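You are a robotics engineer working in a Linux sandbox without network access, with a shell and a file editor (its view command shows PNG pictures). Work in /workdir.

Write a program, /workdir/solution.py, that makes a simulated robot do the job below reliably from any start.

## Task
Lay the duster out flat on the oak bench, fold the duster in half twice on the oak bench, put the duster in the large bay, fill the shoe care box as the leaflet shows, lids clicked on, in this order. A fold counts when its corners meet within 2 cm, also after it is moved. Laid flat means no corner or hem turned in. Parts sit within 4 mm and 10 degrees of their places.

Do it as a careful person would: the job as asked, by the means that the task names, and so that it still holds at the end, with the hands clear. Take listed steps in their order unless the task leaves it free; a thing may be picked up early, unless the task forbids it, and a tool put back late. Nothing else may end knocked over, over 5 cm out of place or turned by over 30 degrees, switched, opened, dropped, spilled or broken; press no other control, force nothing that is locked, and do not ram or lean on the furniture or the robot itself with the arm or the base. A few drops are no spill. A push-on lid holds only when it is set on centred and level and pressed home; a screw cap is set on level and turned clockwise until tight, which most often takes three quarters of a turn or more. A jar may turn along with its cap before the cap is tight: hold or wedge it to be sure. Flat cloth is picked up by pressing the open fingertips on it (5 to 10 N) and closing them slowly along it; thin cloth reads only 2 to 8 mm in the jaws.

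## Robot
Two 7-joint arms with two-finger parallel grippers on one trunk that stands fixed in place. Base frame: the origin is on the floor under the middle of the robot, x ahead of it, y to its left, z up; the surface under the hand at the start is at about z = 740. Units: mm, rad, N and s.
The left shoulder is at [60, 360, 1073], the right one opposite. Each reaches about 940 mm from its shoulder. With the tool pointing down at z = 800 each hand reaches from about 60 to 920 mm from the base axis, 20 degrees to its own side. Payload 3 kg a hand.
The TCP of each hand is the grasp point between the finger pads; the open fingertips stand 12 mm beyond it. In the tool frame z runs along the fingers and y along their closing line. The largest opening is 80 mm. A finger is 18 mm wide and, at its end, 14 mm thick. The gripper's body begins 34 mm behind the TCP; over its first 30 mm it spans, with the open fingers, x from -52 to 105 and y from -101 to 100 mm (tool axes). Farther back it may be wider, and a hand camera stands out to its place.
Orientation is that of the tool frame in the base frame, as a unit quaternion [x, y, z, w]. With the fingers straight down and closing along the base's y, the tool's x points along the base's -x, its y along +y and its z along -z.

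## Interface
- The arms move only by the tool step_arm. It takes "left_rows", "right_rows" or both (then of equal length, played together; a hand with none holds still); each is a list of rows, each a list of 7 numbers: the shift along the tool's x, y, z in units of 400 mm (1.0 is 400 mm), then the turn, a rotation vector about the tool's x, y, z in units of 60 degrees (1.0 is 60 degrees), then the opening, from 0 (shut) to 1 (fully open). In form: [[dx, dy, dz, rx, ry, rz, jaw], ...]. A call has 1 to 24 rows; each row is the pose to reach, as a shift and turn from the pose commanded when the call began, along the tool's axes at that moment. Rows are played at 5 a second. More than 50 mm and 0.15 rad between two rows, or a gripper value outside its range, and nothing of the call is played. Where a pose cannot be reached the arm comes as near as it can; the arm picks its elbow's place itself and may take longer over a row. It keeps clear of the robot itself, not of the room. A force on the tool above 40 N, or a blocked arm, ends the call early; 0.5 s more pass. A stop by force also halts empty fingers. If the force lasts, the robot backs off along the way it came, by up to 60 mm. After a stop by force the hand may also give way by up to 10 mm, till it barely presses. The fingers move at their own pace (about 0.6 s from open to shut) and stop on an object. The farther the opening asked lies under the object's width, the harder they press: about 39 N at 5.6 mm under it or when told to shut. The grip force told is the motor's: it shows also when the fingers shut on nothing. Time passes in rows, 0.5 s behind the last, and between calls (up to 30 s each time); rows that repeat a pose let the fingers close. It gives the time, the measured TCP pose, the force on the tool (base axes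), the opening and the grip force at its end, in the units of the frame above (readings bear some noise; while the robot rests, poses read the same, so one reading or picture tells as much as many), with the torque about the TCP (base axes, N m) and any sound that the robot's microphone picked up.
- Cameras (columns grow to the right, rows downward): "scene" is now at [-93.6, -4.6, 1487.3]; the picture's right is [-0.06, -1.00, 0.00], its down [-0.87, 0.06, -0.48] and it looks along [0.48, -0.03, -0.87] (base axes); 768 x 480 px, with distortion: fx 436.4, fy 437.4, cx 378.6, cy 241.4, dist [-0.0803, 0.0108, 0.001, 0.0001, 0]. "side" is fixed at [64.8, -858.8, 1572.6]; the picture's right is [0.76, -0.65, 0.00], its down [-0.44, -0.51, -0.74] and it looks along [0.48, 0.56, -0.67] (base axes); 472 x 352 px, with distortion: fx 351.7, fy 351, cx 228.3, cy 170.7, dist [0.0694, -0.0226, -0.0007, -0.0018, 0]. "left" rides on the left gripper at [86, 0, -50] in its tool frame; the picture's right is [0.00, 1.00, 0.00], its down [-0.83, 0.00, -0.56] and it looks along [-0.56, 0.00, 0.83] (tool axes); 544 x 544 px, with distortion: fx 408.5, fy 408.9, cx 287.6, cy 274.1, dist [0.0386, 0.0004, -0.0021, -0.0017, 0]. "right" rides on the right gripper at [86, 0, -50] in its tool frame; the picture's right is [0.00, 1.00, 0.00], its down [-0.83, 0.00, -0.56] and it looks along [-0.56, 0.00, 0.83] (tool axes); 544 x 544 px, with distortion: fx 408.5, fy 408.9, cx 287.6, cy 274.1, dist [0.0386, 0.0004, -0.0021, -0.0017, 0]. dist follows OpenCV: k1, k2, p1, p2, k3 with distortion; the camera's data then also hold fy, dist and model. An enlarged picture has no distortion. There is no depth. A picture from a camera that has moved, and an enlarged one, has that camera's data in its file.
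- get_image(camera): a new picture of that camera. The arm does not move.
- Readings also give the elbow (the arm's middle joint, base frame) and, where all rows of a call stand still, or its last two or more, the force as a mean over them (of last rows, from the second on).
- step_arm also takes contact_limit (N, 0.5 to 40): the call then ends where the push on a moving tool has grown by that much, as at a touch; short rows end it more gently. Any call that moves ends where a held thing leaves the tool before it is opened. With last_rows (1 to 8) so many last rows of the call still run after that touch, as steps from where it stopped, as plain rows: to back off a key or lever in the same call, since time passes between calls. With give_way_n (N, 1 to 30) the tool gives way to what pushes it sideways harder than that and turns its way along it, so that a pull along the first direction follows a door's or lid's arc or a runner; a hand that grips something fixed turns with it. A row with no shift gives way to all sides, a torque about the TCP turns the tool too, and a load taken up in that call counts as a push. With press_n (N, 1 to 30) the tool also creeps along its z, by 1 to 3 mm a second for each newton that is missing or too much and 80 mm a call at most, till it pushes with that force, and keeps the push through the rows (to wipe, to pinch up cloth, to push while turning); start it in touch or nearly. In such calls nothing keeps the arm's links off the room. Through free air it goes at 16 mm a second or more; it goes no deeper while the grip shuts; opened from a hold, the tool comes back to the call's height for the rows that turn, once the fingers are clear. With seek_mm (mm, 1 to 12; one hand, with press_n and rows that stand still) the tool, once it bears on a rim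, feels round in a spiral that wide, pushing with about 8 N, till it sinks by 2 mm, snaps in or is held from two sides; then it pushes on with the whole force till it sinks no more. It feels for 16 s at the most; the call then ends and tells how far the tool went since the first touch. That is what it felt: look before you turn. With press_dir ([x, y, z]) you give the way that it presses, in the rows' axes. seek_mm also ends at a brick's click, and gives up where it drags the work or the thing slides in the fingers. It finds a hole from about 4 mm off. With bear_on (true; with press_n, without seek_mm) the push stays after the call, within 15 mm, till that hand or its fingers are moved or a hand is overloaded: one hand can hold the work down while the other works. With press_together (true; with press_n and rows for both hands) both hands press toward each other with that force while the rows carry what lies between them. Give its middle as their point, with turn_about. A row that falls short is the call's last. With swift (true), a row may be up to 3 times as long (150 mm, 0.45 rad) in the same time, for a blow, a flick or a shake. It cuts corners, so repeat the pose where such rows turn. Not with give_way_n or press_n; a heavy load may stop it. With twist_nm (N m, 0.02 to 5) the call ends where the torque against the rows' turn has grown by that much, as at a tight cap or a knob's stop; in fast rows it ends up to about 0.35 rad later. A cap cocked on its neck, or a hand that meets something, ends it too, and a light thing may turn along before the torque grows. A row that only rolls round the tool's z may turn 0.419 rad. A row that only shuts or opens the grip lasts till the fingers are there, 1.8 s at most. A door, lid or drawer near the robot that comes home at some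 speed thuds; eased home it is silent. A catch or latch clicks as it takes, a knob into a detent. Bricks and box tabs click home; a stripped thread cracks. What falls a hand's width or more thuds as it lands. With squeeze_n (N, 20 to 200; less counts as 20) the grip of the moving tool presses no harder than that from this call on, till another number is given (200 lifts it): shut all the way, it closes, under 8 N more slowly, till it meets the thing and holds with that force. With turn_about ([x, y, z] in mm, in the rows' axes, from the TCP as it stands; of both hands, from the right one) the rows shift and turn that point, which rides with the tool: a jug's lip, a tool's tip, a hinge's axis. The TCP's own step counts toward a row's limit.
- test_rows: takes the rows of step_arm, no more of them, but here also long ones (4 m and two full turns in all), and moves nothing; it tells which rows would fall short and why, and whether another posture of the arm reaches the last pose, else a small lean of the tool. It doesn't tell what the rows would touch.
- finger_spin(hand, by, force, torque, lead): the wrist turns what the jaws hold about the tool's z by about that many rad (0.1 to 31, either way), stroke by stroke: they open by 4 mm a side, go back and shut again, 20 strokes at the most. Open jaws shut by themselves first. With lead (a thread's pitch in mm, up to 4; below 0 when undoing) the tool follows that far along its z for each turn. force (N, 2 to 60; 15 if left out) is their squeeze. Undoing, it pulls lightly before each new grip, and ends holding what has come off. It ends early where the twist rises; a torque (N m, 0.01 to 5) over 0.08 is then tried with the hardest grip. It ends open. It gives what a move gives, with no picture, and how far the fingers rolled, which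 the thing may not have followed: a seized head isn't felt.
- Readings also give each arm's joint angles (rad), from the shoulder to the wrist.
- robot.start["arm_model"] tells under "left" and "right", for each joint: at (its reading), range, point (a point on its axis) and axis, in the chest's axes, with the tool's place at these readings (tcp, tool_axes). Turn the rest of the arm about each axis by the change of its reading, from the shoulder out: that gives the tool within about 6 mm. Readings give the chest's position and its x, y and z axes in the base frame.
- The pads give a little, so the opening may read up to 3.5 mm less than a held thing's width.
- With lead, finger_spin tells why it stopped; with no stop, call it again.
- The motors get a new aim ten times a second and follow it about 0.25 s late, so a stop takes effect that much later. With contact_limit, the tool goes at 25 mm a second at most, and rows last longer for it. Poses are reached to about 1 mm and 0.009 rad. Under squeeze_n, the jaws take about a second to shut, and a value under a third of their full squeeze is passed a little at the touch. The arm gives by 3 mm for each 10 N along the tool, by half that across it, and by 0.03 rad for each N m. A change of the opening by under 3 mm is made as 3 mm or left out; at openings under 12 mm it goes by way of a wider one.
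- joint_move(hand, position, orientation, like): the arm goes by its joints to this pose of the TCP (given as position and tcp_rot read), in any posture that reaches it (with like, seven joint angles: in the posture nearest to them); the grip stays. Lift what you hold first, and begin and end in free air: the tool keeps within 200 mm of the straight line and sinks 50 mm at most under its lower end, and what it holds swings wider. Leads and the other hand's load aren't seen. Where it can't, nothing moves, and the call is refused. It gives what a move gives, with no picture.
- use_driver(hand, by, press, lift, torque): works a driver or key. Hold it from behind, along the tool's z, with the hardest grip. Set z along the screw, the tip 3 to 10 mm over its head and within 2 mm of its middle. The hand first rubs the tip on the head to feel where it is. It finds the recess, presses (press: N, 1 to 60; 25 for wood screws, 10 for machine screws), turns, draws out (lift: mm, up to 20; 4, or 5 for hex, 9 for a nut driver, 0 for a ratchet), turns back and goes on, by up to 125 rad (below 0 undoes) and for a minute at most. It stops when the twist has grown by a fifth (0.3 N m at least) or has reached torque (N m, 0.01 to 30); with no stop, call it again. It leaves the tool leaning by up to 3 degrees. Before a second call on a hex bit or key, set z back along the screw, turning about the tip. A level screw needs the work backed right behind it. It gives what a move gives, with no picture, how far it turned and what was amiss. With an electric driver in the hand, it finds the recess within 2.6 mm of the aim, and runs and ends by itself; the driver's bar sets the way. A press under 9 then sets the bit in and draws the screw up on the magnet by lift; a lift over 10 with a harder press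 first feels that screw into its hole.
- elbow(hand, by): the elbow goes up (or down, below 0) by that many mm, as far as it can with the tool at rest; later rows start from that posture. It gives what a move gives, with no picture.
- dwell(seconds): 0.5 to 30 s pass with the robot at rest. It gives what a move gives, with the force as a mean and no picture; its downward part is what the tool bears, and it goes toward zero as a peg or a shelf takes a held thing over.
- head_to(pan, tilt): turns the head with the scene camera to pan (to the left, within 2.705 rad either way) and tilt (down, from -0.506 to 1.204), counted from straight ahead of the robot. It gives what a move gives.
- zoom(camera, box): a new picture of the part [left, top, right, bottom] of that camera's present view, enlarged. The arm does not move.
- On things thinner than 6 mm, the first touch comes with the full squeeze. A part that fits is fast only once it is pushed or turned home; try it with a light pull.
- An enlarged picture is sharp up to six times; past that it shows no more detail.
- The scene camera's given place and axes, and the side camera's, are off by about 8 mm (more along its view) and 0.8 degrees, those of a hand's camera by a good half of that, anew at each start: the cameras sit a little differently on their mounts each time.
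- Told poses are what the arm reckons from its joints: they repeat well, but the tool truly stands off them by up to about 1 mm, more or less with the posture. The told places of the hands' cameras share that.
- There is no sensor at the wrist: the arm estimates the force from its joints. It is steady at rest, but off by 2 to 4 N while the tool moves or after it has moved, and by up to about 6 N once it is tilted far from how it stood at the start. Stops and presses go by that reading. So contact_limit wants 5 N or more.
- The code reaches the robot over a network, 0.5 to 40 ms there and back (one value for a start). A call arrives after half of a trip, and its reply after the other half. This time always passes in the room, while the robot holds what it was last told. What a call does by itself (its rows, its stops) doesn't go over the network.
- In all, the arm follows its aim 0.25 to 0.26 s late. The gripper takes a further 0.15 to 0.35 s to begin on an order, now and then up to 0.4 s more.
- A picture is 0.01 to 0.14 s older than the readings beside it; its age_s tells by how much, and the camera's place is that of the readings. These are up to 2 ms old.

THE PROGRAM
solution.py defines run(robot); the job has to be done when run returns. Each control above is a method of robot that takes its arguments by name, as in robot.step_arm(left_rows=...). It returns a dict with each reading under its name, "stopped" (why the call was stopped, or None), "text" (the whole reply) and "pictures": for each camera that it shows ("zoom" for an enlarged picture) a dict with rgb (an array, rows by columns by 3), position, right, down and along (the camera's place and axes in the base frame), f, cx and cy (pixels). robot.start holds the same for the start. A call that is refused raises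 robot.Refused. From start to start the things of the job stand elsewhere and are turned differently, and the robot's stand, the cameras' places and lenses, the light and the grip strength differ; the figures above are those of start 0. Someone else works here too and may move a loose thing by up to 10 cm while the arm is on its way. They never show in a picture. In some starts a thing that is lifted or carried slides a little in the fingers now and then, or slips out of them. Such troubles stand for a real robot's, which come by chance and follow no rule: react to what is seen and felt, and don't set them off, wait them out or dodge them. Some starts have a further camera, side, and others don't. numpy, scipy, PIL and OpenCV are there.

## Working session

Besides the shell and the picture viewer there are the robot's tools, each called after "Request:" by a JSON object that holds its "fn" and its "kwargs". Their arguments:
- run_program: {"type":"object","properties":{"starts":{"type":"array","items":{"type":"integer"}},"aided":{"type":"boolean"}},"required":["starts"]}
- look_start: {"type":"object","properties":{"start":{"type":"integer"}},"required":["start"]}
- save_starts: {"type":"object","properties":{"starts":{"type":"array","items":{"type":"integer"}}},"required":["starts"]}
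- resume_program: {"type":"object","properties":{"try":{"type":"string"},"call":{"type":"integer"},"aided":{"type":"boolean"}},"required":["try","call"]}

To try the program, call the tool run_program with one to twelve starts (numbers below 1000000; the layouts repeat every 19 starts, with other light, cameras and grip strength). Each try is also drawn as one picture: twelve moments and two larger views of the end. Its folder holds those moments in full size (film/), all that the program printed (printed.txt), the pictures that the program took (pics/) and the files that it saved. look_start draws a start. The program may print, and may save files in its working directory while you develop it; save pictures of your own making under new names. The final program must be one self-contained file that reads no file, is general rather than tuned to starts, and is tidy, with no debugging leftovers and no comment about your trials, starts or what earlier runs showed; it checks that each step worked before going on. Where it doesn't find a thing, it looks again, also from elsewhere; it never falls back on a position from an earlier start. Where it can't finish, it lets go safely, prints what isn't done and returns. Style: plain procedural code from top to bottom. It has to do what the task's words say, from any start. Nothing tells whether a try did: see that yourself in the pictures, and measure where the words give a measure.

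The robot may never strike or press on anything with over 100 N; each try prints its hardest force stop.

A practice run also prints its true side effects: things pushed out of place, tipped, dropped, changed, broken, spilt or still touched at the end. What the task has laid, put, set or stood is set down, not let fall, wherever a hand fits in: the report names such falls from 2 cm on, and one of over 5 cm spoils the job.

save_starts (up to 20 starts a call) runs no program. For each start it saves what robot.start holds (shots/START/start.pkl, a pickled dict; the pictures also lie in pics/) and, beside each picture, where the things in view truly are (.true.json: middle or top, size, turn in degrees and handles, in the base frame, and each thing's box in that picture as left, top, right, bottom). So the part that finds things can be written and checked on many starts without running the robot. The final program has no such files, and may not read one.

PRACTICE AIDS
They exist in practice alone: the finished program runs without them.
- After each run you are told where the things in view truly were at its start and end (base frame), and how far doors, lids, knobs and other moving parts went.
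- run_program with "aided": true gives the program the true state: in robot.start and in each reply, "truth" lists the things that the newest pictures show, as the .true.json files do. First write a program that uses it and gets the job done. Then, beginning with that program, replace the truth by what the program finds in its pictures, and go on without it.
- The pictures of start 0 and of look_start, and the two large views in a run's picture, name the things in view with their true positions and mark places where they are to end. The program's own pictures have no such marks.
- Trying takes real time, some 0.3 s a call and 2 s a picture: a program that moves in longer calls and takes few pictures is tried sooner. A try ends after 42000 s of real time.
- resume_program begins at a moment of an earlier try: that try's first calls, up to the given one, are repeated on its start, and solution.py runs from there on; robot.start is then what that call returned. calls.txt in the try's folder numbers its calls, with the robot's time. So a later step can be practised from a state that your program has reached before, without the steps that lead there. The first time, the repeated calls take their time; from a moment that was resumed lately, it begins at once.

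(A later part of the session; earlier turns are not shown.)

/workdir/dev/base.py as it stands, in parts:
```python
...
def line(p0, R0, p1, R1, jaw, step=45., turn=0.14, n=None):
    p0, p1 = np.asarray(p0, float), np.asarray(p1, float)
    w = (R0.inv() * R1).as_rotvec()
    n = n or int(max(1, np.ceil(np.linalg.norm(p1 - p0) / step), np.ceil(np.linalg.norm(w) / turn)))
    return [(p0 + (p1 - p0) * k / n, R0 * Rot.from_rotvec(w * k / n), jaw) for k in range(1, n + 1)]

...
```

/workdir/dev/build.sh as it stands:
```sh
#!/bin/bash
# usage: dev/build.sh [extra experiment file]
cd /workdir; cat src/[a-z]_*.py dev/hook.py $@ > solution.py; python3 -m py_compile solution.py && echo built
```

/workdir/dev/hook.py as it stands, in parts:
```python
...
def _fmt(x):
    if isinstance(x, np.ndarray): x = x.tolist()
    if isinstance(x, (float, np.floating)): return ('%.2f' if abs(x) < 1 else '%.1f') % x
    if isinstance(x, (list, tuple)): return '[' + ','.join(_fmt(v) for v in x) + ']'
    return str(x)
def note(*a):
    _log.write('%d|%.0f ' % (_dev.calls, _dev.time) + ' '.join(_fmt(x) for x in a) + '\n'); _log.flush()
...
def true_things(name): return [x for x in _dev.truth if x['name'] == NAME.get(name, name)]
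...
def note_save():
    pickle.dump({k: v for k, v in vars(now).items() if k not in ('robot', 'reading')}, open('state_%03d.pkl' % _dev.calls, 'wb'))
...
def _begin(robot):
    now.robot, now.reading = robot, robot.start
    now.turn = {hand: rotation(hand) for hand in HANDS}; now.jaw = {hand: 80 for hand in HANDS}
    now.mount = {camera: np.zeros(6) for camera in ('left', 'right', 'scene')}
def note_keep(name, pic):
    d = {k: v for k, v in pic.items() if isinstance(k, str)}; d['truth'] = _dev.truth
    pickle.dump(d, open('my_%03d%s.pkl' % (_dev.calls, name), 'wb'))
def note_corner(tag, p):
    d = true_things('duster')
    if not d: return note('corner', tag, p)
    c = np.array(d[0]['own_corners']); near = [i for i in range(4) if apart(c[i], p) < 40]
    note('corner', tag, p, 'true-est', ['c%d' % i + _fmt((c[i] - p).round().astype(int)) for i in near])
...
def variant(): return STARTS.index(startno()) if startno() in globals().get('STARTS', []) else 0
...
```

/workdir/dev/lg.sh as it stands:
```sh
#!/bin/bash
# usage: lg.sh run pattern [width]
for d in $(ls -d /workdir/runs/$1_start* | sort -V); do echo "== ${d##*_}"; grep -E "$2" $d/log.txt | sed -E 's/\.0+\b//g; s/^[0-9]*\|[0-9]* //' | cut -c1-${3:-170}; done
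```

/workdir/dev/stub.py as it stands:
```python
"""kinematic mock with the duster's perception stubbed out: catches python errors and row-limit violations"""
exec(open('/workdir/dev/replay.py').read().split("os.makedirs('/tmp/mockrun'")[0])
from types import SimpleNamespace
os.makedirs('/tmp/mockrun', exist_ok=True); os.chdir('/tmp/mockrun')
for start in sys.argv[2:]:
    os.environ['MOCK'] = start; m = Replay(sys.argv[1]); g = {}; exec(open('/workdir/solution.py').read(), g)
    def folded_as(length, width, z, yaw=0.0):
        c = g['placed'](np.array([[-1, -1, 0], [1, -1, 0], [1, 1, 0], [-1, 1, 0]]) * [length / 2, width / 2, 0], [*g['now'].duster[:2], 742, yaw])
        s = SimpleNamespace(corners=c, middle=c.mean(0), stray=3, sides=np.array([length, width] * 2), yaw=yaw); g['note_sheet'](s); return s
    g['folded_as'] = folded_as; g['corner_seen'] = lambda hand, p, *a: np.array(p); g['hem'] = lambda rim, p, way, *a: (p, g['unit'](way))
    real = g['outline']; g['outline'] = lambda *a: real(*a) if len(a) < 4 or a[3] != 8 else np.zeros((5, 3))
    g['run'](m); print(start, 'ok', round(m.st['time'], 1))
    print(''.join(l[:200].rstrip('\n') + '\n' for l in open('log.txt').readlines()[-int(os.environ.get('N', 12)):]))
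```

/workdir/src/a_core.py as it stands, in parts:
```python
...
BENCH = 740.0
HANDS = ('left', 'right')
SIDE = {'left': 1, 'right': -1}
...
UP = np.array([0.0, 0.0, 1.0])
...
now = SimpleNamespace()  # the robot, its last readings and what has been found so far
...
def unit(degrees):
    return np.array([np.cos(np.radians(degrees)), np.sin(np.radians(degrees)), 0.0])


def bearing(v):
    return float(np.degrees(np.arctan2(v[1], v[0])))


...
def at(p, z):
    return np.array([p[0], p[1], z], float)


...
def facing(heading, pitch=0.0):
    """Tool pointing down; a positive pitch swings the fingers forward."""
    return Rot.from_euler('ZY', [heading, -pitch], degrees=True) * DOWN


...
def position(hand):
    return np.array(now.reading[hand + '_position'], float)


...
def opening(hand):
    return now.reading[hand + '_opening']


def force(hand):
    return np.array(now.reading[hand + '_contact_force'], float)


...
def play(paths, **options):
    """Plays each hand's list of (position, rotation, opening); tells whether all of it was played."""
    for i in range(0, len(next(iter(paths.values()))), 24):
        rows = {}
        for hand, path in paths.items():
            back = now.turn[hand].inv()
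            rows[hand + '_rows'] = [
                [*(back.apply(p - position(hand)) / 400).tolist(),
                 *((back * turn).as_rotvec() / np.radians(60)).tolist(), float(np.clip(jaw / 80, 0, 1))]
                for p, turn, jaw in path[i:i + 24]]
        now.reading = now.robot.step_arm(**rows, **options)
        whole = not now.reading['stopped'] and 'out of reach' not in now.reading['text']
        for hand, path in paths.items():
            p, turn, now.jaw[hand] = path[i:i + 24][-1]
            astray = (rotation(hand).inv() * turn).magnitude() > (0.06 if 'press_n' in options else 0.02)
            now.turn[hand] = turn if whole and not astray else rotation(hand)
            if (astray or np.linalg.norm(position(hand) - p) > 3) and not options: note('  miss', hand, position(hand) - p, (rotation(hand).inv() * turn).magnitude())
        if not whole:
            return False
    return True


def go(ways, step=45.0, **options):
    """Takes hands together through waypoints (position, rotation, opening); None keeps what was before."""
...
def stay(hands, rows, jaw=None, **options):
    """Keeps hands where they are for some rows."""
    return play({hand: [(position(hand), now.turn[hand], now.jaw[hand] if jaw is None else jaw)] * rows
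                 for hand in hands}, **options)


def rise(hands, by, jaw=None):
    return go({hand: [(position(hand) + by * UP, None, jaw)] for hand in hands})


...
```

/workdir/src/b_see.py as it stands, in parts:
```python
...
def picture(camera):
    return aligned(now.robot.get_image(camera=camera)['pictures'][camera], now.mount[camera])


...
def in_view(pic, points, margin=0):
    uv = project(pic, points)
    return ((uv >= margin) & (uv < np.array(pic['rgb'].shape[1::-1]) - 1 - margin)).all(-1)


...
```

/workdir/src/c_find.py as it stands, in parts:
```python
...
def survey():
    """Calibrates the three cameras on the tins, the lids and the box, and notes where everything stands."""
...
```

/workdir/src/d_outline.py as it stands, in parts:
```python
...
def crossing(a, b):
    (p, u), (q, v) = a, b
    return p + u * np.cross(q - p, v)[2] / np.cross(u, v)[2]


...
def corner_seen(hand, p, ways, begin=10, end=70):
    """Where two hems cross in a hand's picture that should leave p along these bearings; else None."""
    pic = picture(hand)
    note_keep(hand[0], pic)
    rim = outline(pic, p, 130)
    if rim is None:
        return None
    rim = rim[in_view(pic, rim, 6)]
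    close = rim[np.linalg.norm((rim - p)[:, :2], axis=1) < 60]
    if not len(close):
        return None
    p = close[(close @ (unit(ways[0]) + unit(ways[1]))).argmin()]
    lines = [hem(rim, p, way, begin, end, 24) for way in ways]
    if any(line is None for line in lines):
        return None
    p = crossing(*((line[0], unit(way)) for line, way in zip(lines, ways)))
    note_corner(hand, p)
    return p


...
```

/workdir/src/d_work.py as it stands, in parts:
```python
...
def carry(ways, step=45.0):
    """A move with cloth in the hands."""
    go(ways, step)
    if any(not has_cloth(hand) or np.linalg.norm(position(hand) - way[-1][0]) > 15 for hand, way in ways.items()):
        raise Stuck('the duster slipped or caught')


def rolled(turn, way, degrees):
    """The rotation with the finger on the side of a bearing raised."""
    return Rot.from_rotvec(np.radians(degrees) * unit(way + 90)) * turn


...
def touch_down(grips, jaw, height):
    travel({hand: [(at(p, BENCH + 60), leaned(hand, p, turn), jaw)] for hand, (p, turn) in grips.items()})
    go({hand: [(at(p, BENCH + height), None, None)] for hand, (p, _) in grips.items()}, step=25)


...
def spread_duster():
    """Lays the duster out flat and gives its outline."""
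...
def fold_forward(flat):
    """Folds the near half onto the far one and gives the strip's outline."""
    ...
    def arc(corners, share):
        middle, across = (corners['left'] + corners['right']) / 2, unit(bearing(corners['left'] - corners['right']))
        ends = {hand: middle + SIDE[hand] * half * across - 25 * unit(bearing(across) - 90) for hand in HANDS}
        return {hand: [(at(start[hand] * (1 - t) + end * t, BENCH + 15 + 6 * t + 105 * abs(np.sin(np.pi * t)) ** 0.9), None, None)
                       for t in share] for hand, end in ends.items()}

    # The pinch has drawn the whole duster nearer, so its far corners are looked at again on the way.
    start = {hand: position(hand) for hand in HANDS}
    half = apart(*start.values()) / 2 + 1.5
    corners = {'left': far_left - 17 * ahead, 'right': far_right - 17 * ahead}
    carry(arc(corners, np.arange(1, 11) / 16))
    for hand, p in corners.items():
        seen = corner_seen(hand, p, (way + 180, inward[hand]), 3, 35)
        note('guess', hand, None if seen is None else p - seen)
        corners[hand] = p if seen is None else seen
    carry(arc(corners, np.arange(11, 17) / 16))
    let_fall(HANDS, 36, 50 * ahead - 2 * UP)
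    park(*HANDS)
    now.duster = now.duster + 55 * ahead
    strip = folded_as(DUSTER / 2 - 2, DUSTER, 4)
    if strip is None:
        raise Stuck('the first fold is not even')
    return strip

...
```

```bash
cd /workdir; dev/lg.sh 050 'VARIANT|FOLD1|SPREAD|STUCK|pinched2|landed2|hang|nofree|Error|OPEN|miss' 110 | cut -c1-110
```

```text
== start152
edge 250 [682,-75,740] [555,5.5,740] VARIANT 0
  miss right [-0.60,-0.70,-3] 0
OPEN 0.99 [[572,151,744],[282,128,741],[299,-163,748],[585,-135,741]] [[294,294,291,295],6,4]
  miss right [0.19,-1.2,-3.1] 0
FOLD1 L[-12,2,12] R[-1,-2,1][743,741] [[144,294,149,296],4,3]
  miss left [-1.2,0.90,-3] 0.01
FOLD1 L[2,12,12] R[-2,1,1][743,741] [[291,145,301,149],6,28]
  miss right [-0.90,-0.60,-3.8] 0.01
  miss left [-0.30,0,-3.1] 0
pinched2 [T[17,-14,7],3[11,-24,1]]
hang 10.4 4.4
landed2 [T[11,-19,14],3[0,-25,8],2[13,-19,7],B[9,-22,2]]
  miss right [-0.40,0.30,-3.9] 0.01
SPREAD 22/18[[3,4,10],[-14,8,-3],[-9,11,-3]] z744 [[147,156,161,148],11,-2]
  miss right [-0.70,-1.7,-3] 0
SPREAD 22/17[[3,4,10],[-14,9,-4],[-9,11,-4]] z745 [[148,164,153,154],13,84]
SPREAD 14/8[[-2,4,8],[-4,5,-6],[-2,8,-3]] z757 [[203,275,182,185],58,74]
== start153
edge 350 [788,-208,740] [655,-110.3,740] VARIANT 1
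  miss left [-0.30,0.40,-3.1] 0
  miss right [-1.6,-1.3,-2.8] 0.01
  miss left [-1.4,-0.60,-2.9] 0.01
  miss right [-1,-0.70,-2.8] 0.01
  miss left [0.30,-2.2,2.1] 0.01
OPEN 0.99 [[680,33,741],[391,29,741],[392,-265,747],[682,-252,741]] [[299,294,291,294],6,1]
FOLD1 L[-3,-7,16] R[2,-7,0][741,741] [[146,299,158,295],8,-1]
  miss right [-2,0.70,-3.1] 0.01
FOLD1 L[6,-5,16] R[7,1,0][741,741] [[298,145,301,153],6,-34]
STUCK the duster is not where it was
== start154
edge 348 [786,44,740] [653,40,740] VARIANT 2
  miss left [-0.60,0,-3.5] 0
  miss right [0.10,-0.90,-3.1] 0
  miss right [-0.70,-1,-3.5] 0
OPEN 0.99 [[676,188,744],[385,184,741],[385,-110,748],[677,-95,741]] [[298,298,288,296],7,1]
FOLD1 L[-14,4,12] R[6,1,0][743,741] [[139,296,155,299],6,0]
  miss left [-1.2,1.2,-4] 0
FOLD1 L[4,14,12] R[1,-6,0][743,741] [[296,147,302,149],9,12]
  miss right [-0.70,-0.30,-3.9] 0.01
  miss left [-0.10,-0.10,-3.7] 0.01
pinched2 [T[1,-1,18],3[6,-19,1]]
hang 4.2 3.6
landed2 [T[0,0,26],3[4,-17,5],2[24,8,6],B[10,-18,4]]
SPREAD 31/31[[7,6,14],[-6,-4,3],[9,23,1]] z741 [[142,157,152,148],16,-2]
  miss right [-0.70,-1.5,-3.3] 0.01
SPREAD 31/31[[6,6,14],[-7,-4,3],[9,23,1]] z741 [[147,145,142,158],8,85]
  miss right [7.2,2.8,16.6] 0.02
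STUCK the duster slipped or caught
== start155
edge 348 [784,-73,740] [653,-4,740] VARIANT 3
  miss left [2.4,2.5,0] 0.01
  miss right [-0.20,-0.10,-3.5] 0.01
  miss left [-3.3,-2.2,-0.10] 0.01
OPEN 1 [[670,143,743],[380,135,741],[385,-159,748],[677,-140,741]] [[300,298,294,296],7,2]
  miss right [-0.10,-1.4,-2.9] 0.01
  miss left [-2,-2.3,0.40] 0.01
FOLD1 L[0,0,15] R[14,2,0][741,741] [[150,291,145,303],5,3]
  miss right [-0.99,-2.9,-0.90] 0.01
  miss right [-1.2,-0.80,-3] 0
FOLD1 L[-1,0,15] R[-2,15,0][741,741] [[302,149,294,144],12,-4]
STUCK the duster is not where it was
== start156
edge 298 [734,-16,740] [603,20,740] VARIANT 0
  miss left [-0.80,0.60,-3.1] 0.01
  miss right [-0.10,-2.3,-3.9] 0
  miss right [-1.2,-0.50,-3.4] 0
OPEN 0.99 [[628,162,741],[338,158,741],[339,-136,748],[629,-122,741]] [[296,295,293,296],5,1]
  miss left [0,-0.70,-3.1] 0
  miss right [-0.70,-1.3,-5.2] 0.01
FOLD1 L[-6,0,16] R[4,-3,0][741,741] [[139,296,160,299],6,-2]
  miss left [-1.7,1.6,-3.7] 0
FOLD1 L[-1,7,16] R[-3,-4,0][741,741] [[290,152,303,147],9,22]
  miss right [-0.60,-0.90,-3.7] 0.01
  miss left [-0.50,0,-3.8] 0.01
pinched2 [T[17,-14,10],3[11,-18,2]]
hang 8.2 4.4
landed2 [T[10,-18,17],3[1,-20,9],2[17,-6,7],B[7,-18,3]]
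  miss left [-0.60,-0.50,-4.1] 0
  miss right [-1.7,0.40,-5] 0
SPREAD 19/19[[-1,-1,9],[-19,1,2],[-7,14,0]] z741 [[144,152,158,148],9,-1]
  miss right [-1.7,-2,-4.5] 0
SPREAD 19/18[[-1,-1,9],[-18,2,2],[-6,14,0]] z741 [[149,158,148,154],14,84]
SPREAD 13/10[[1,1,9],[-2,0,-1],[3,8,-2]] z752 None
== start157
edge 298 [732,45,740] [603,40,740] VARIANT 1
OPEN 1 [[631,180,741],[343,186,741],[334,-107,749],[627,-101,741]] [[299,298,290,297],7,-1]
  miss left [-0.10,-0.20,-3] 0.01
FOLD1 L[-11,0,14] R[-90,6,7][741,741] [[148,289,149,302],5,5]
  miss right [-2.4,-1.1,-3.7] 0.01
FOLD1 L[1,-12,14] R[-6,-90,6][741,741] [[303,149,290,147],8,-4]
  miss right [-0.10,-0.40,-3.8] 0
  miss left [-1.6,0.20,-3.2] 0
pinched2 [T[1,73,26],3[1,-7,13]]
hang 9.8 3.2
landed2 [3[1,-7,21],2[19,-27,2],B[6,29,1]]
  miss left [-0.80,0.10,-4] 0
FOLD1 L[-11,-55,0] R[-91,-128,14][741,752] [[156,157,134,160],9,-1]
  miss right [0.20,-2,-3.4] 0
FOLD1 L[-12,-54,0] R[-85,-132,11][741,752] [[146,173,145,157],11,80]
  miss right [-1.2,-1.9,-3.6] 0
FOLD1 L[13,-59,6] R[-74,-138,15][749,760] None
== start158
edge 248 [682,-13,740] [553,40,740] VARIANT 2
  miss left [-0.30,0.40,-3.3] 0.01
  miss right [-0.20,-1.4,-2.8] 0.01
OPEN 0.98 [[587,187,741],[292,187,741],[291,-107,747],[581,-101,741]] [[295,295,296,292],4,0]
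FOLD1 L[-8,3,16] R[-2,-2,1][741,741] [[146,291,154,297],5,-1]
  miss left [-1.7,1,-3.7] 0.01
FOLD1 L[2,9,16] R[-3,2,1][741,741] [[292,147,300,149],7,16]
pinched2 [T[7,-11,28],3[11,-18,5]]
hang 4.8 8.9
landed2 [T[3,-13,34],3[8,-20,17],2[21,-11,4],B[9,-19,2]]
  miss right [-1.3,-0.30,-3.5] 0.01
SPREAD 21/19[[6,1,7],[-13,-1,-2],[-1,6,-5]] z747 [[153,147,134,150],10,-1]
  miss right [-1.3,-0.60,-2.8] 0.01
SPREAD 21/19[[6,0,8],[-13,-1,-1],[-1,6,-3]] z746 [[150,153,134,159],11,68]
STUCK the duster is not where it was
== start159
edge 248 [686,-69,740] [553,5.5,740] VARIANT 3
  miss left [2.9,1.4,0] 0
  miss right [-0.80,-0.40,-3.1] 0.01
OPEN 0.99 [[583,146,741],[290,146,741],[287,-148,747],[577,-139,741]] [[298,294,292,295],6,0]
FOLD1 L[-8,2,16] R[-5,-5,3][741,741] [[143,294,155,296],5,-3]
  miss right [-1.3,-0.60,-3.2] 0
FOLD1 L[-1,-9,15] R[4,-4,4][741,741] [[300,146,293,147],7,-5]
  miss right [-1.3,0.20,-3.8] 0.01
pinched2 [T[3,-12,6],3[5,-11,3]]
hang 4.1 3.1
landed2 [T[1,-13,14],3[-46,25,2],2[37,22,20],B[14,-18,1]]
FOLD1 L[-29,38,-19] R[65,42,-1][760,742] None
STUCK the second fold is not even
== start161
edge 298 [740,53,740] [603,40,740] VARIANT 0
  miss right [0.20,-1.7,-3] 0
  miss right [-0.60,-1.3,-4.2] 0
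OPEN 1 [[634,183,741],[342,183,741],[339,-111,748],[627,-104,741]] [[295,295,293,294],6,0]
FOLD1 L[-10,5,14] R[4,0,0][741,741] [[146,295,157,297],8,0]
FOLD1 L[5,10,14] R[0,-3,0][741,741] [[294,147,302,150],9,9]
  miss right [-1.1,-1,-3.6] 0
  miss left [-1.1,-0.10,-2.8] 0
pinched2 [T[10,-16,10],3[22,-23,8]]
hang 7.5 2.7
landed2 [T[8,-18,18],3[-67,8,2],B[8,-28,10]]
  miss right [-0.30,-0.10,-3.1] 0
OPEN 0.32 [[491,-26,742],[586,-51,746],[575,-54,746],[592,129,741]] None
STUCK the second fold is not even
== start163
edge 248 [682,-133,740] [553,-53.6,740] VARIANT 1
  miss left [0.10,0.70,-3.2] 0
  miss left [0.10,0.23,3] 0.01
  miss left [0.10,-0.10,-3.8] 0.01
OPEN 1 [[582,91,741],[290,92,741],[284,-201,748],[577,-194,741]] [[294,296,292,295],5,0]
  miss left [-0.90,-0.10,-3.3] 0
FOLD1 L[-9,3,14] R[2,-2,1][741,741] [[141,293,154,298],4,0]
  miss right [-1,-1.3,-3] 0
FOLD1 L[-3,-11,14] R[2,2,1][741,741] [[298,147,293,147],8,-10]
  miss left [-1.2,-0.20,-3.7] 0.01
pinched2 [T[2,-12,5],3[1,-5,5]]
hang 3.9 3.7
landed2 [T[0,-11,13],3[0,-5,14],2[6,-14,4],B[-2,-17,1]]
  miss left [-0.50,0.30,-3.6] 0
  miss right [-0.50,0.30,-3.7] 0.01
SPREAD 35/35[[-3,-9,-1],[-34,-11,-2],[-25,-8,-1]] z743 [[155,148,153,147],6,2]
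SPREAD 35/35[[-2,-6,0],[-34,-7,-2],[-25,-3,-1]] z743 [[158,149,153,148],6,58]
SPREAD 34/34[[-1,-5,1],[-33,-7,-1],[-25,-3,1]] z742 [[158,150,153,147],7,57]
  miss right [-0.60,0.70,-3.7] 0
SPREAD 34/34[[-2,-6,1],[-33,-7,-1],[-25,-4,1]] z742 [[157,151,155,147],8,64]
SPREAD 30/30[[-2,-5,1],[-30,-1,-2],[-29,-2,0]] z751 None
== start164
edge 248 [694,-207,740] [553,-116,740] VARIANT 2
  miss left [-0.20,1,-3.8] 0
  miss left [0,1,-3.8] 0
  miss left [-0.40,0.70,-2.9] 0.01
OPEN 0.81 [[604,19,741],[435,-26,741],[288,-203,746],[574,-255,741]] None
STUCK the duster does not lie flat
== start167
edge 398 [844,-18,740] [683,37.1,740] VARIANT 3
  miss right [-0.70,-1.4,-3.7] 0
  miss left [-0.40,3.1,-0.40] 0
  miss right [-1.1,0.10,-3] 0
OPEN 0.99 [[703,190,745],[412,173,741],[425,-121,748],[713,-96,741]] [[295,295,295,297],5,3]
  miss right [-0.55,-1.8,-2.6] 0.01
  miss right [0.60,1.9,2.5] 0.01
FOLD1 L[-12,6,13] R[3,-1,0][743,741] [[136,288,160,299],8,3]
  miss right [-1.2,-0.80,-3.1] 0.01
FOLD1 L[-7,-12,13] R[0,4,0][743,741] [[304,146,289,149],9,-2]
  miss right [-1.1,-0.10,-3] 0
  miss left [-0.80,0.60,-3.5] 0.01
pinched2 [T[3,-14,15],3[22,-11,1]]
hang 4.2 3.2
landed2 [T[2,-13,24],3[-27,52,9],B[11,-18,1]]
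OPEN 0.3 [[705,22,741],[652,102,741],[662,97,741],[616,35,755]] None
STUCK the second fold is not even
```

```bash
cd /workdir
grep -ln "design M\|centre" dev/x[3-6].py; cat dev/x5.py | head -90; for k in 0 3 6 9; do echo == $k; grep -v "miss\|TEXT" runs/024_start$k/log.txt | tail -14 | cut -c1-210; done
```

```text
dev/x6.py
STARTS = [0, 1, 2, 3, 6, 9, 11, 12, 15]
def main(robot):
    V = STARTS.index(startno()); w1 = (36, 44, 52)[V // 3]; w2 = (44, 60, 76)[V % 3]; lean2 = (0, 8, 8)[V // 3]; press = (7, 5, 10)[V // 3]
    note('VARIANT', w1, w2, lean2, press)
    c = relay(spread(robot), 14); k = order(c); cy = now.cy
    M = {'left': (c[k[0]] + c[k[1]]) / 2, 'right': (c[k[2]] + c[k[3]]) / 2}; mid = c.mean(0)
    P = pair(mid, bearing(M['left'] - M['right']), apart(*M.values()) / 2 - 13, 880)
    both(lambda h: [(*P[h], w1)]); pinch(lambda c, h, e: P[h], HANDS, c=c, w=w1); keep('d1', picture('left'))
    phi = 180 if cy < 0 else 0; v = unit(phi + 90); xs = now.edge + 185
    steps = drape(at([xs, cy], 0) + 90 * v, phi, v, 6); next(steps); corners('e', 230); next(steps)
    both(lambda h: [(at(position(h), 930), None, None), (*pair([xs, cy], 90, 200, 960)[h], None)]); clear(); now.focus = [xs, cy, 740]; c = corners('f', 200)
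    note('ERR1', c[k[0]] - c[k[1]], c[k[3]] - c[k[2]])
    q = np.array(true_things('duster')[0]['corners']); k2 = order(q)
    M = {'left': (q[k2[0]] + q[k2[1]]) / 2, 'right': (q[k2[2]] + q[k2[3]]) / 2}
    along = flat(q[k2[1]] + q[k2[2]] - q[k2[0]] - q[k2[3]]); mid = c.mean(0); s = unit(bearing(along) + 90)
    lo, hi = sorted([(M[h] - mid) @ s for h in HANDS]); note('width', hi - lo)
    P = pair(mid + s * (lo + hi) / 2, bearing(s), (hi - lo) / 2 - 12, 880, lean2)
    both(lambda h: [(*P[h], w2)]); pinch(lambda c, h, e: P[h], HANDS, c=c, w=w2, z=759, press=press)
    corners('g', 200); keep('g1', picture('left')); keep('g2', picture('right'))
    steps = drape(at([xs - 90, cy - 10], 0), 90, unit(180), max(lean2, 5)); next(steps); corners('h', 200); keep('h1', picture('left')); next(steps)
    clear(); c = corners('i', 160); note('ERR2', c - c[np.argmin(c[:, 2])], spreads(c))
    q = np.array(true_things('duster')[0]['corners']); k = order(q)
    m = (q[k[0]] + q[k[3]]) / 2; u = unit(bearing(q[k[0]] - q[k[3]]) - 90); hand = 'right'; R = facing(bearing(u) + 90)
    bay = placed(BAY, now.box)[0]; v = unit(now.box[3] - 90); R2 = facing(now.box[3] + 180)
    R = facing(bearing(u) - 90); R2 = facing(now.box[3]); w = (40, 50, 60)[V % 3]; inset = w / 2 - 8
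    move(hand, at(m, 880), R); push_pinch(hand, m + inset * u, R, u, w, 763)
    corners('j', 160); keep('j1', picture(hand)); end = bay + (75 - 0.5 * (w - 8) - 5) * v
    go({hand: [(position(hand) + 155 * UP - 20 * u, None, None)]}, step=25); corners('k', 160)
    go({hand: [(at(end - 150 * v, 915), R2, None), (at(end - 100 * v, 890), None, None), (at(end - 55 * v, 850), None, None), (at(end - 20 * v, 805), None, None), (at(end, 769), None, None)]}, step=25)
    status('set', [hand]); release([hand], v, 0, 769, 30); now.focus = bay
    go({hand: [(at(bay, 930), None, 80)]}); keep('m1', picture(hand)); park(hand); c = corners('m', 160)
    note('END', w, spreads(c), c - c[np.argmin(c[:, 2])], placed(np.array(true_things('duster')[0]['corners']) - bay, [0, 0, 0, -now.box[3]]).astype(int))
== 0
43|82 pinch0 right [435.5,-21.0,754.0] F [1.2,0.00,6.0] open 2.2 35.8
44|82 CLOTH g [[573,-40,741],[548,5,742],[305,9,741],[337,-38,741]] 0.46 775.0
48|86 CLOTH h [[533,-50,771],[543,-22,775],[542,-20,773],[540,-65,809]] 0.09 925.0
50|90 draped left [345.0,56.6,763.9] F [3.2,-0.40,0.30] open 3.1 39.4
50|90 draped right [344.4,-48.6,764.6] F [0.10,-2.4,-0.70] open 2.2 35.6
53|95 CLOTH i [[488,-55,741],[478,-25,742],[477,-9,741],[434,-57,750]] 0.29 768.0
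53|95 ERR2 [[0.00,0.00,0.00],[-10.0,30.0,1.0],[-11.0,46.0,0.00],[-54.0,-2.0,9.0]] xy 64 3d 65
56|104 pushpinch right [361.6,8.0,756.2] F [-1.6,-1.7,6.2] open 7.9 38.0
57|104 CLOTH j [[486,-61,741],[480,-31,743],[480,-15,741],[434,-58,749]] 0.27 768.0
60|106 CLOTH k [[344,-85,785],[347,-52,771],[347,-40,763],[334,-64,789]] 0.10 917.0
62|113 set right [484.3,-459.7,771.9] F [3.3,-2.6,11.2] open 3.2 39.4
67|119 CLOTH m [[585,-360,768],[551,-350,752],[541,-342,751],[544,-409,755]] 0.27 784.0
67|119 END 40 xy 67 3d 67 [[44.0,-18.0,17.0],[10.0,-8.0,1.0],[0.00,0.00,0.00],[3.0,-67.0,4.0]] [[-71,-56,15],[47,-93,12],[91,55,20],[-51,85,20]]
67|119 END real 1100.7
== 3
43|86 pinch0 right [535.9,-97.9,755.0] F [0.70,-2.0,3.8] open 3.9 30.8
44|86 CLOTH g [[411,37,743],[403,24,741],[679,24,741],[657,32,741]] 0.46 760.0
48|89 CLOTH h [[676,50,780],[702,-11,755],[707,-10,750],[677,42,786]] 0.09 926.0
50|93 draped left [445.4,41.0,764.1] F [-0.60,-1.3,0.20] open 2.2 30.5
50|93 draped right [444.6,-76.2,764.4] F [-0.60,-1.6,1.5] open 3.9 30.8
53|98 CLOTH i [[553,66,741],[588,-15,741],[611,-7,741],[571,51,741]] 0.29 780.0
53|98 ERR2 [[0.00,0.00,0.00],[35.0,-81.0,0.00],[58.0,-73.0,0.00],[18.0,-15.0,0.00]] xy 93 3d 93
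56|108 pushpinch right [461.7,-15.7,758.2] F [-1.1,-1.0,6.0] open 1.9 31.4
57|108 CLOTH j [[574,65,741],[607,-17,741],[630,-10,741],[587,51,741]] 0.29 780.0
60|110 CLOTH k [[409,57,769],[490,-24,741],[512,-8,741],[419,36,765]] 0.13 907.0
61|116 set right [556.1,-405.0,769.4] F [-0.40,-1.4,1.1] open 1.9 30.9
66|120 CLOTH m [[507,-306,750],[621,-240,741],[613,-209,741],[529,-267,749]] 0.29 790.0
66|120 END 40 xy 144 3d 144 [[-114.0,-66.0,9.0],[0.00,0.00,0.00],[-8.0,31.0,0.00],[-92.0,-27.0,8.0]] [[-70,-62,8],[17,-59,14],[73,109,28],[4,151,-7]]
66|120 END real 1035.7
== 6
43|91 pinch0 right [445.2,14.9,756.3] F [-0.40,0.40,4.9] open 5.8 23.8
44|91 CLOTH g [[566,-1,741],[573,13,741],[319,3,741],[329,2,742]] 0.44 766.0
48|94 CLOTH h [[561,-54,796],[562,-30,774],[561,-31,771],[545,-39,795]] 0.08 930.0
50|98 draped left [345.3,87.8,764.0] F [0.70,-0.70,-0.20] open 7.1 16.0
50|98 draped right [344.1,-28.6,765.7] F [1.5,0.30,1.7] open 3.4 34.0
53|102 CLOTH i [[460,-60,742],[476,-40,743],[476,-41,742],[426,-44,751]] 0.27 766.0
53|102 ERR2 [[0.00,0.00,0.00],[16.0,20.0,1.0],[16.0,19.0,0.00],[-34.0,16.0,9.0]] xy 50 3d 51
56|112 pushpinch right [367.2,15.6,755.8] F [-3.2,-0.80,6.4] open 3.8 6.0
57|112 CLOTH j [[466,-62,743],[487,-43,743],[487,-44,742],[437,-46,751]] 0.25 768.0
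60|115 CLOTH k [[343,-54,784],[352,-37,759],[333,-37,755],[323,-38,782]] 0.09 919.0
61|120 set right [457.3,-355.3,769.6] F [0.60,-0.90,-0.40] open 3.5 4.6
66|126 CLOTH m [[579,-296,749],[570,-266,752],[577,-269,750],[553,-312,749]] 0.25 784.0
66|126 END 50 xy 49 3d 49 [[0.00,0.00,0.00],[-9.0,30.0,3.0],[-2.0,27.0,1.0],[-26.0,-16.0,0.00]] [[-65,-53,10],[56,-68,2],[58,87,2],[-75,78,18]]
66|126 END real 1135.6
== 9
43|89 pinch0 right [486.7,16.9,756.5] F [-1.6,-1.3,5.1] open 4.5 7.0
44|89 CLOTH g [[599,2,744],[608,11,741],[361,7,741],[380,7,743]] 0.42 772.0
48|92 CLOTH h [[603,-41,796],[594,-23,779],[587,-27,776],[590,-36,806]] 0.07 939.0
50|95 draped left [394.3,88.8,765.1] F [-0.50,1.9,1.0] open 3.5 42.0
50|95 draped right [395.4,-26.2,765.8] F [-0.10,-1.3,5.6] open 4.5 7.7
53|101 CLOTH i [[511,-39,749],[525,-23,743],[524,-29,744],[481,-31,744]] 0.26 770.0
53|101 ERR2 [[-14.0,-16.0,6.0],[0.00,0.00,0.00],[-1.0,-6.0,1.0],[-44.0,-8.0,1.0]] xy 45 3d 45
56|117 pushpinch right [417.6,29.6,755.4] F [-2.6,-2.5,8.5] open 4.5 41.8
57|117 CLOTH j [[517,-39,750],[533,-24,743],[532,-30,743],[490,-31,744]] 0.22 776.0
60|119 CLOTH k [[417,-40,797],[413,-21,775],[379,-32,764],[374,-30,781]] 0.08 914.0
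61|125 set right [532.7,-301.2,771.6] F [-2.7,2.2,9.0] open 4.2 41.7
66|132 CLOTH m [[638,-253,773],[633,-226,764],[654,-239,762],[623,-253,749]] 0.26 778.0
66|132 END 60 xy 34 3d 36 [[15.0,0.00,24.0],[10.0,27.0,15.0],[31.0,14.0,13.0],[0.00,0.00,0.00]] [[-60,-75,3],[65,-80,1],[71,72,14],[-73,68,2]]
66|132 END real 1199.4
```

```bash
cd /workdir; grep -v "miss" runs/050_start164/log.txt | tail -14 | cut -c1-200; echo; grep -v "miss" runs/050_start157/log.txt | grep -A12 "OPEN" | head -16 | cut -c1-170; python3 dev/pics.py 330 5 050_164:0,1,2,3,4 050_157:4,6,7,8,9 050_161:9,10,11,13,14
```

```text
26|26 edge 248.0 [694.0,-207.0,740.0] [553.0,-116.0,740.0] VARIANT 2
30|34 corner tip [7.0,136.0,91.9,-179.9] [1.7,136.0] [516.7,-229.0,742.0] true-est [c0[-13,2,15]]
34|39 pinched [[left,[509.5,-221.6,756.1],0.00]]
40|53 corner tip [0.76,129.1,70.9,-172.4] [5.3,129.0] [497.1,-233.1,744.1] true-est [c0[4,-1,0]]
44|58 pinched [[left,[488.3,-223.8,755.8],0.00]]
50|72 corner tip [1.4,131.5,81.1,-172.8] [5.1,128.9] [493.1,-233.0,743.8] true-est [c0[1,-1,2]]
53|75 pinched [[left,[483.3,-222.2,755.9],2.8]]
59|82 corner tip [2.5,97.2,47.7,146.5] [1.9,97.2] [422.5,-244.2,742.0] true-est [c3[-1,1,-1]]
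62|86 pinched [[right,[425.5,-227.2,754.3],2.5]]
65|94 span 257.5
74|112 untwisted left [-0.05,-0.27,0.01,2.3,-0.00,1.1,-0.04]
75|112 OPEN 0.81 [[604,19,741],[435,-26,741],[288,-203,746],[574,-255,741]] None
75|112 STUCK the duster does not lie flat
75|112 END real 773.4

54|74 OPEN 1.0 [[631,180,741],[343,186,741],[334,-107,749],[627,-101,741]] [[299,298,290,297],7,-1]
56|77 corner left [343.4,191.4,742.0] true-est [c1[0,-5,-1]]
57|77 corner right [331.3,-107.3,742.0] true-est [c2[3,0,7]]
60|81 pinched [[left,[355.5,176.8,753.9],2.5],[right,[345.1,-91.4,756.6],4.3]]
63|84 guess left None
64|84 corner right [564.2,-114.7,742.0] true-est [c3[39,9,-1]]
64|84 guess right [46.5,5.9,0.00]
68|96 untwisted left [-0.02,-0.27,-0.02,2.3,-0.01,1.1,-0.04]
69|96 FOLD1 L[-11,0,14] R[-90,6,7][741,741] [[148,289,149,302],5,5]
75|109 FOLD1 L[1,-12,14] R[-6,-90,6][741,741] [[303,149,290,147],8,-4]
77|112 corner right [622.9,-64.2,742.0] true-est []
78|112 corner left [632.2,107.2,742.0] true-est [c3[-6,-2,-1]]
78|112 width 171.7
```

View /workdir/tmp/m.png

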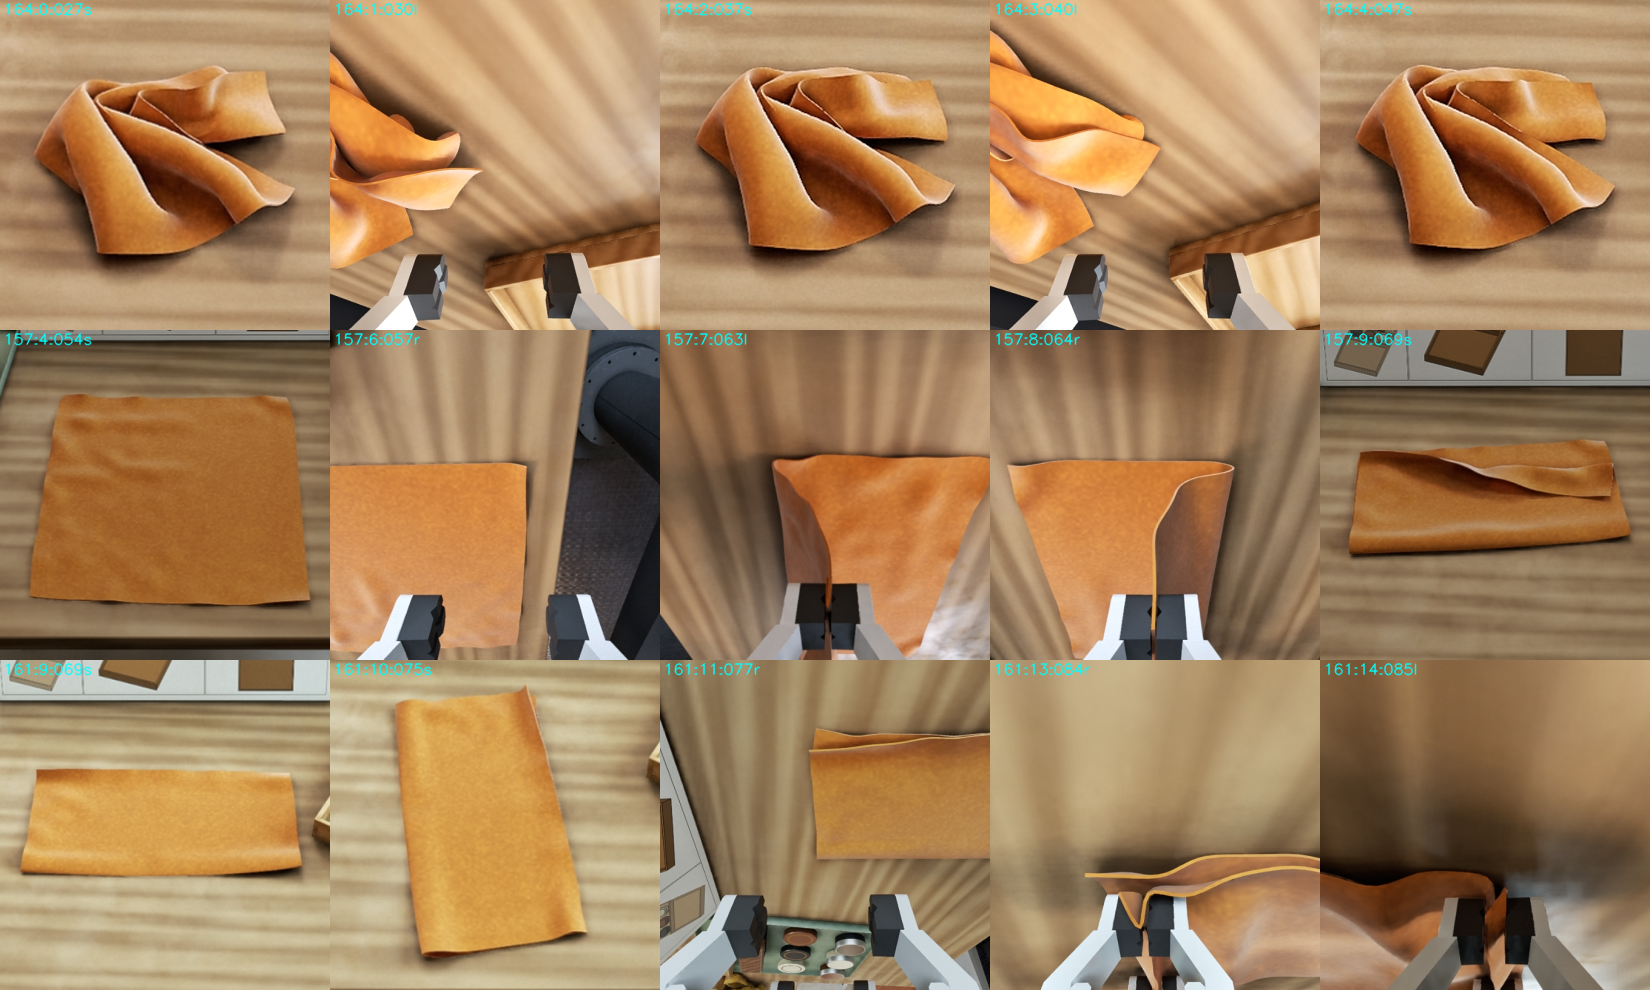

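```bash
cd /workdir; python3 - <<'E'
s=open('src/d_work.py').read()
s=s.replace("carry(arc(corners, np.arange(1, 11) / 16))","carry(arc(corners, np.arange(1, 12) / 16))").replace("carry(arc(corners, np.arange(11, 17) / 16))","carry(arc(corners, np.arange(12, 17) / 16))")
open('src/d_work.py','w').write(s)
s=open('src/d_outline.py').read()
s=s.replace("""    p = crossing(*((line[0], unit(way)) for line, way in zip(lines, ways)))
    note_corner(hand, p)
    return p""","""    p = crossing(*((line[0], unit(way)) for line, way in zip(lines, ways)))
    note_corner(hand, p)
    return p if in_view(pic, p, 14) else None""")
open('src/d_outline.py','w').write(s)
s=open('src/a_core.py').read()
s=s.replace("np.linalg.norm(position(hand) - p) > 3) and not options","np.linalg.norm(position(hand) - p) > 6) and not options")
open('src/a_core.py','w').write(s)
E
cat > dev/y3.py <<'E'
STARTS = [171, 172, 173, 174, 175, 176, 177, 178, 180, 182, 183, 186]
def rel(tag):
    for hand, (t, l) in (('left', (1, 0)), ('right', (2, 3))):
        note_keep(hand[0], picture(hand)); d = true_things('duster')
        if not d: continue
        c = np.array(d[0]['own_corners'], float); p = at(position(hand), BENCH)
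        f = lambda q: _fmt(np.array([(q - p)[1] * SIDE[hand], -(q - p)[0], q[2] - BENCH]).round().astype(int))
        note(tag, hand[0], 'T' + f(c[t]), '3' + f(c[l]), 'open', opening(hand), 'z', position(hand)[2])
def main(robot):
    try:
        _begin(robot); survey()
        kind, roll, pitch = [('sym', 1, 0), ('sym', 2.5, 0), ('sym', 4, 0), ('sym', 2.5, 10), ('creep', 3.5, 0), ('creep', 3.5, 10)][variant() % 6]
        note('VARIANT', kind, roll, pitch)
        strip = fold_forward(spread_duster()); note_save()
        c = np.array(true_things('duster')[0]['own_corners'], float); way = bearing(c[0] - c[3]) - 90
        out = {hand: way + 90 * SIDE[hand] for hand in HANDS}
        grips = {hand: (at(c[i], BENCH) - 14 * unit(out[hand]) - 21 * unit(way), rolled(facing(way, -pitch), out[hand], roll)) for hand, i in (('left', 0), ('right', 3))}
        touch_down(grips, 44, 19)
        m0 = {h: np.array(now.reading[h + '_moment']) for h in HANDS}
        stay(HANDS, 4, press_n=7)
        note('touch', [(position(h)[2], force(h)[2], (now.reading[h + '_moment'][0] - m0[h][0]) * SIDE[h]) for h in HANDS])
        start = {hand: position(hand) for hand in HANDS}
        steps = [(44, 0), (0, 0)] if kind == 'sym' else [(44, 0)] + [(jaw, 44 - jaw - lag) for jaw in np.linspace(44, 12, 7) for lag in (16 / 3, 0)][1:] + [(0, 32)] * 2
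        while steps:
            if play({hand: [(at(start[hand] - 0.55 * shift * unit(out[hand]), position(hand)[2]), now.turn[hand], jaw) for jaw, shift in steps] for hand in HANDS}, press_n=7, squeeze_n=60): break
            steps = [step for step in steps[1:] if step[0] < max(opening(hand) for hand in HANDS) - 1][:-1]
        stay(HANDS, 2, 0, squeeze_n=60); rise(HANDS, 4); rel('PIN')
        go({hand: [(position(hand) + 70 * UP - 25 * unit(out[hand]), None, None)] for hand in HANDS}, step=25); rel('UP')
    except Stuck as e: note('STUCK', e)
E
dev/build.sh dev/y3.py; N=8 python3 dev/stub.py 049_start133 171 175
```

```text
built
171 ok 80.1
59|64 guess right [0.00,0.00,0.00]
62|71 OPEN 0.27 [[504,-127,757],[449,-74,741],[364,-21,741],[402,-136,746]] [[144,292,144,292],3,0]
65|76 touch [[759.0,0.00,0.00],[759.0,0.00,-0.00]]
69|79 PIN l T[33,39,1] 3[-20,-16,17] open 2.5 z 763.0
70|79 PIN r T[-93,50,1] 3[22,12,6] open 2.5 z 763.0
72|80 UP l T[36,14,1] 3[-17,-41,17] open 2.5 z 833.0
73|80 UP r T[-91,75,1] 3[24,37,6] open 2.5 z 833.0
73|80 END real 23.5

175 ok 82.9
59|64 guess right [0.00,0.00,0.00]
62|71 OPEN 0.27 [[504,-127,757],[449,-74,741],[364,-21,741],[402,-136,746]] [[144,292,144,292],3,0]
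65|76 touch [[759.0,0.00,0.00],[759.0,0.00,-0.00]]
69|82 PIN l T[35,22,1] 3[-18,-33,17] open 2.5 z 763.0
70|82 PIN r T[-91,68,1] 3[24,30,6] open 2.5 z 763.0
72|83 UP l T[37,-3,1] 3[-16,-58,17] open 2.5 z 833.0
73|83 UP r T[-89,93,1] 3[26,55,6] open 2.5 z 833.0
73|83 END real 16.7
```

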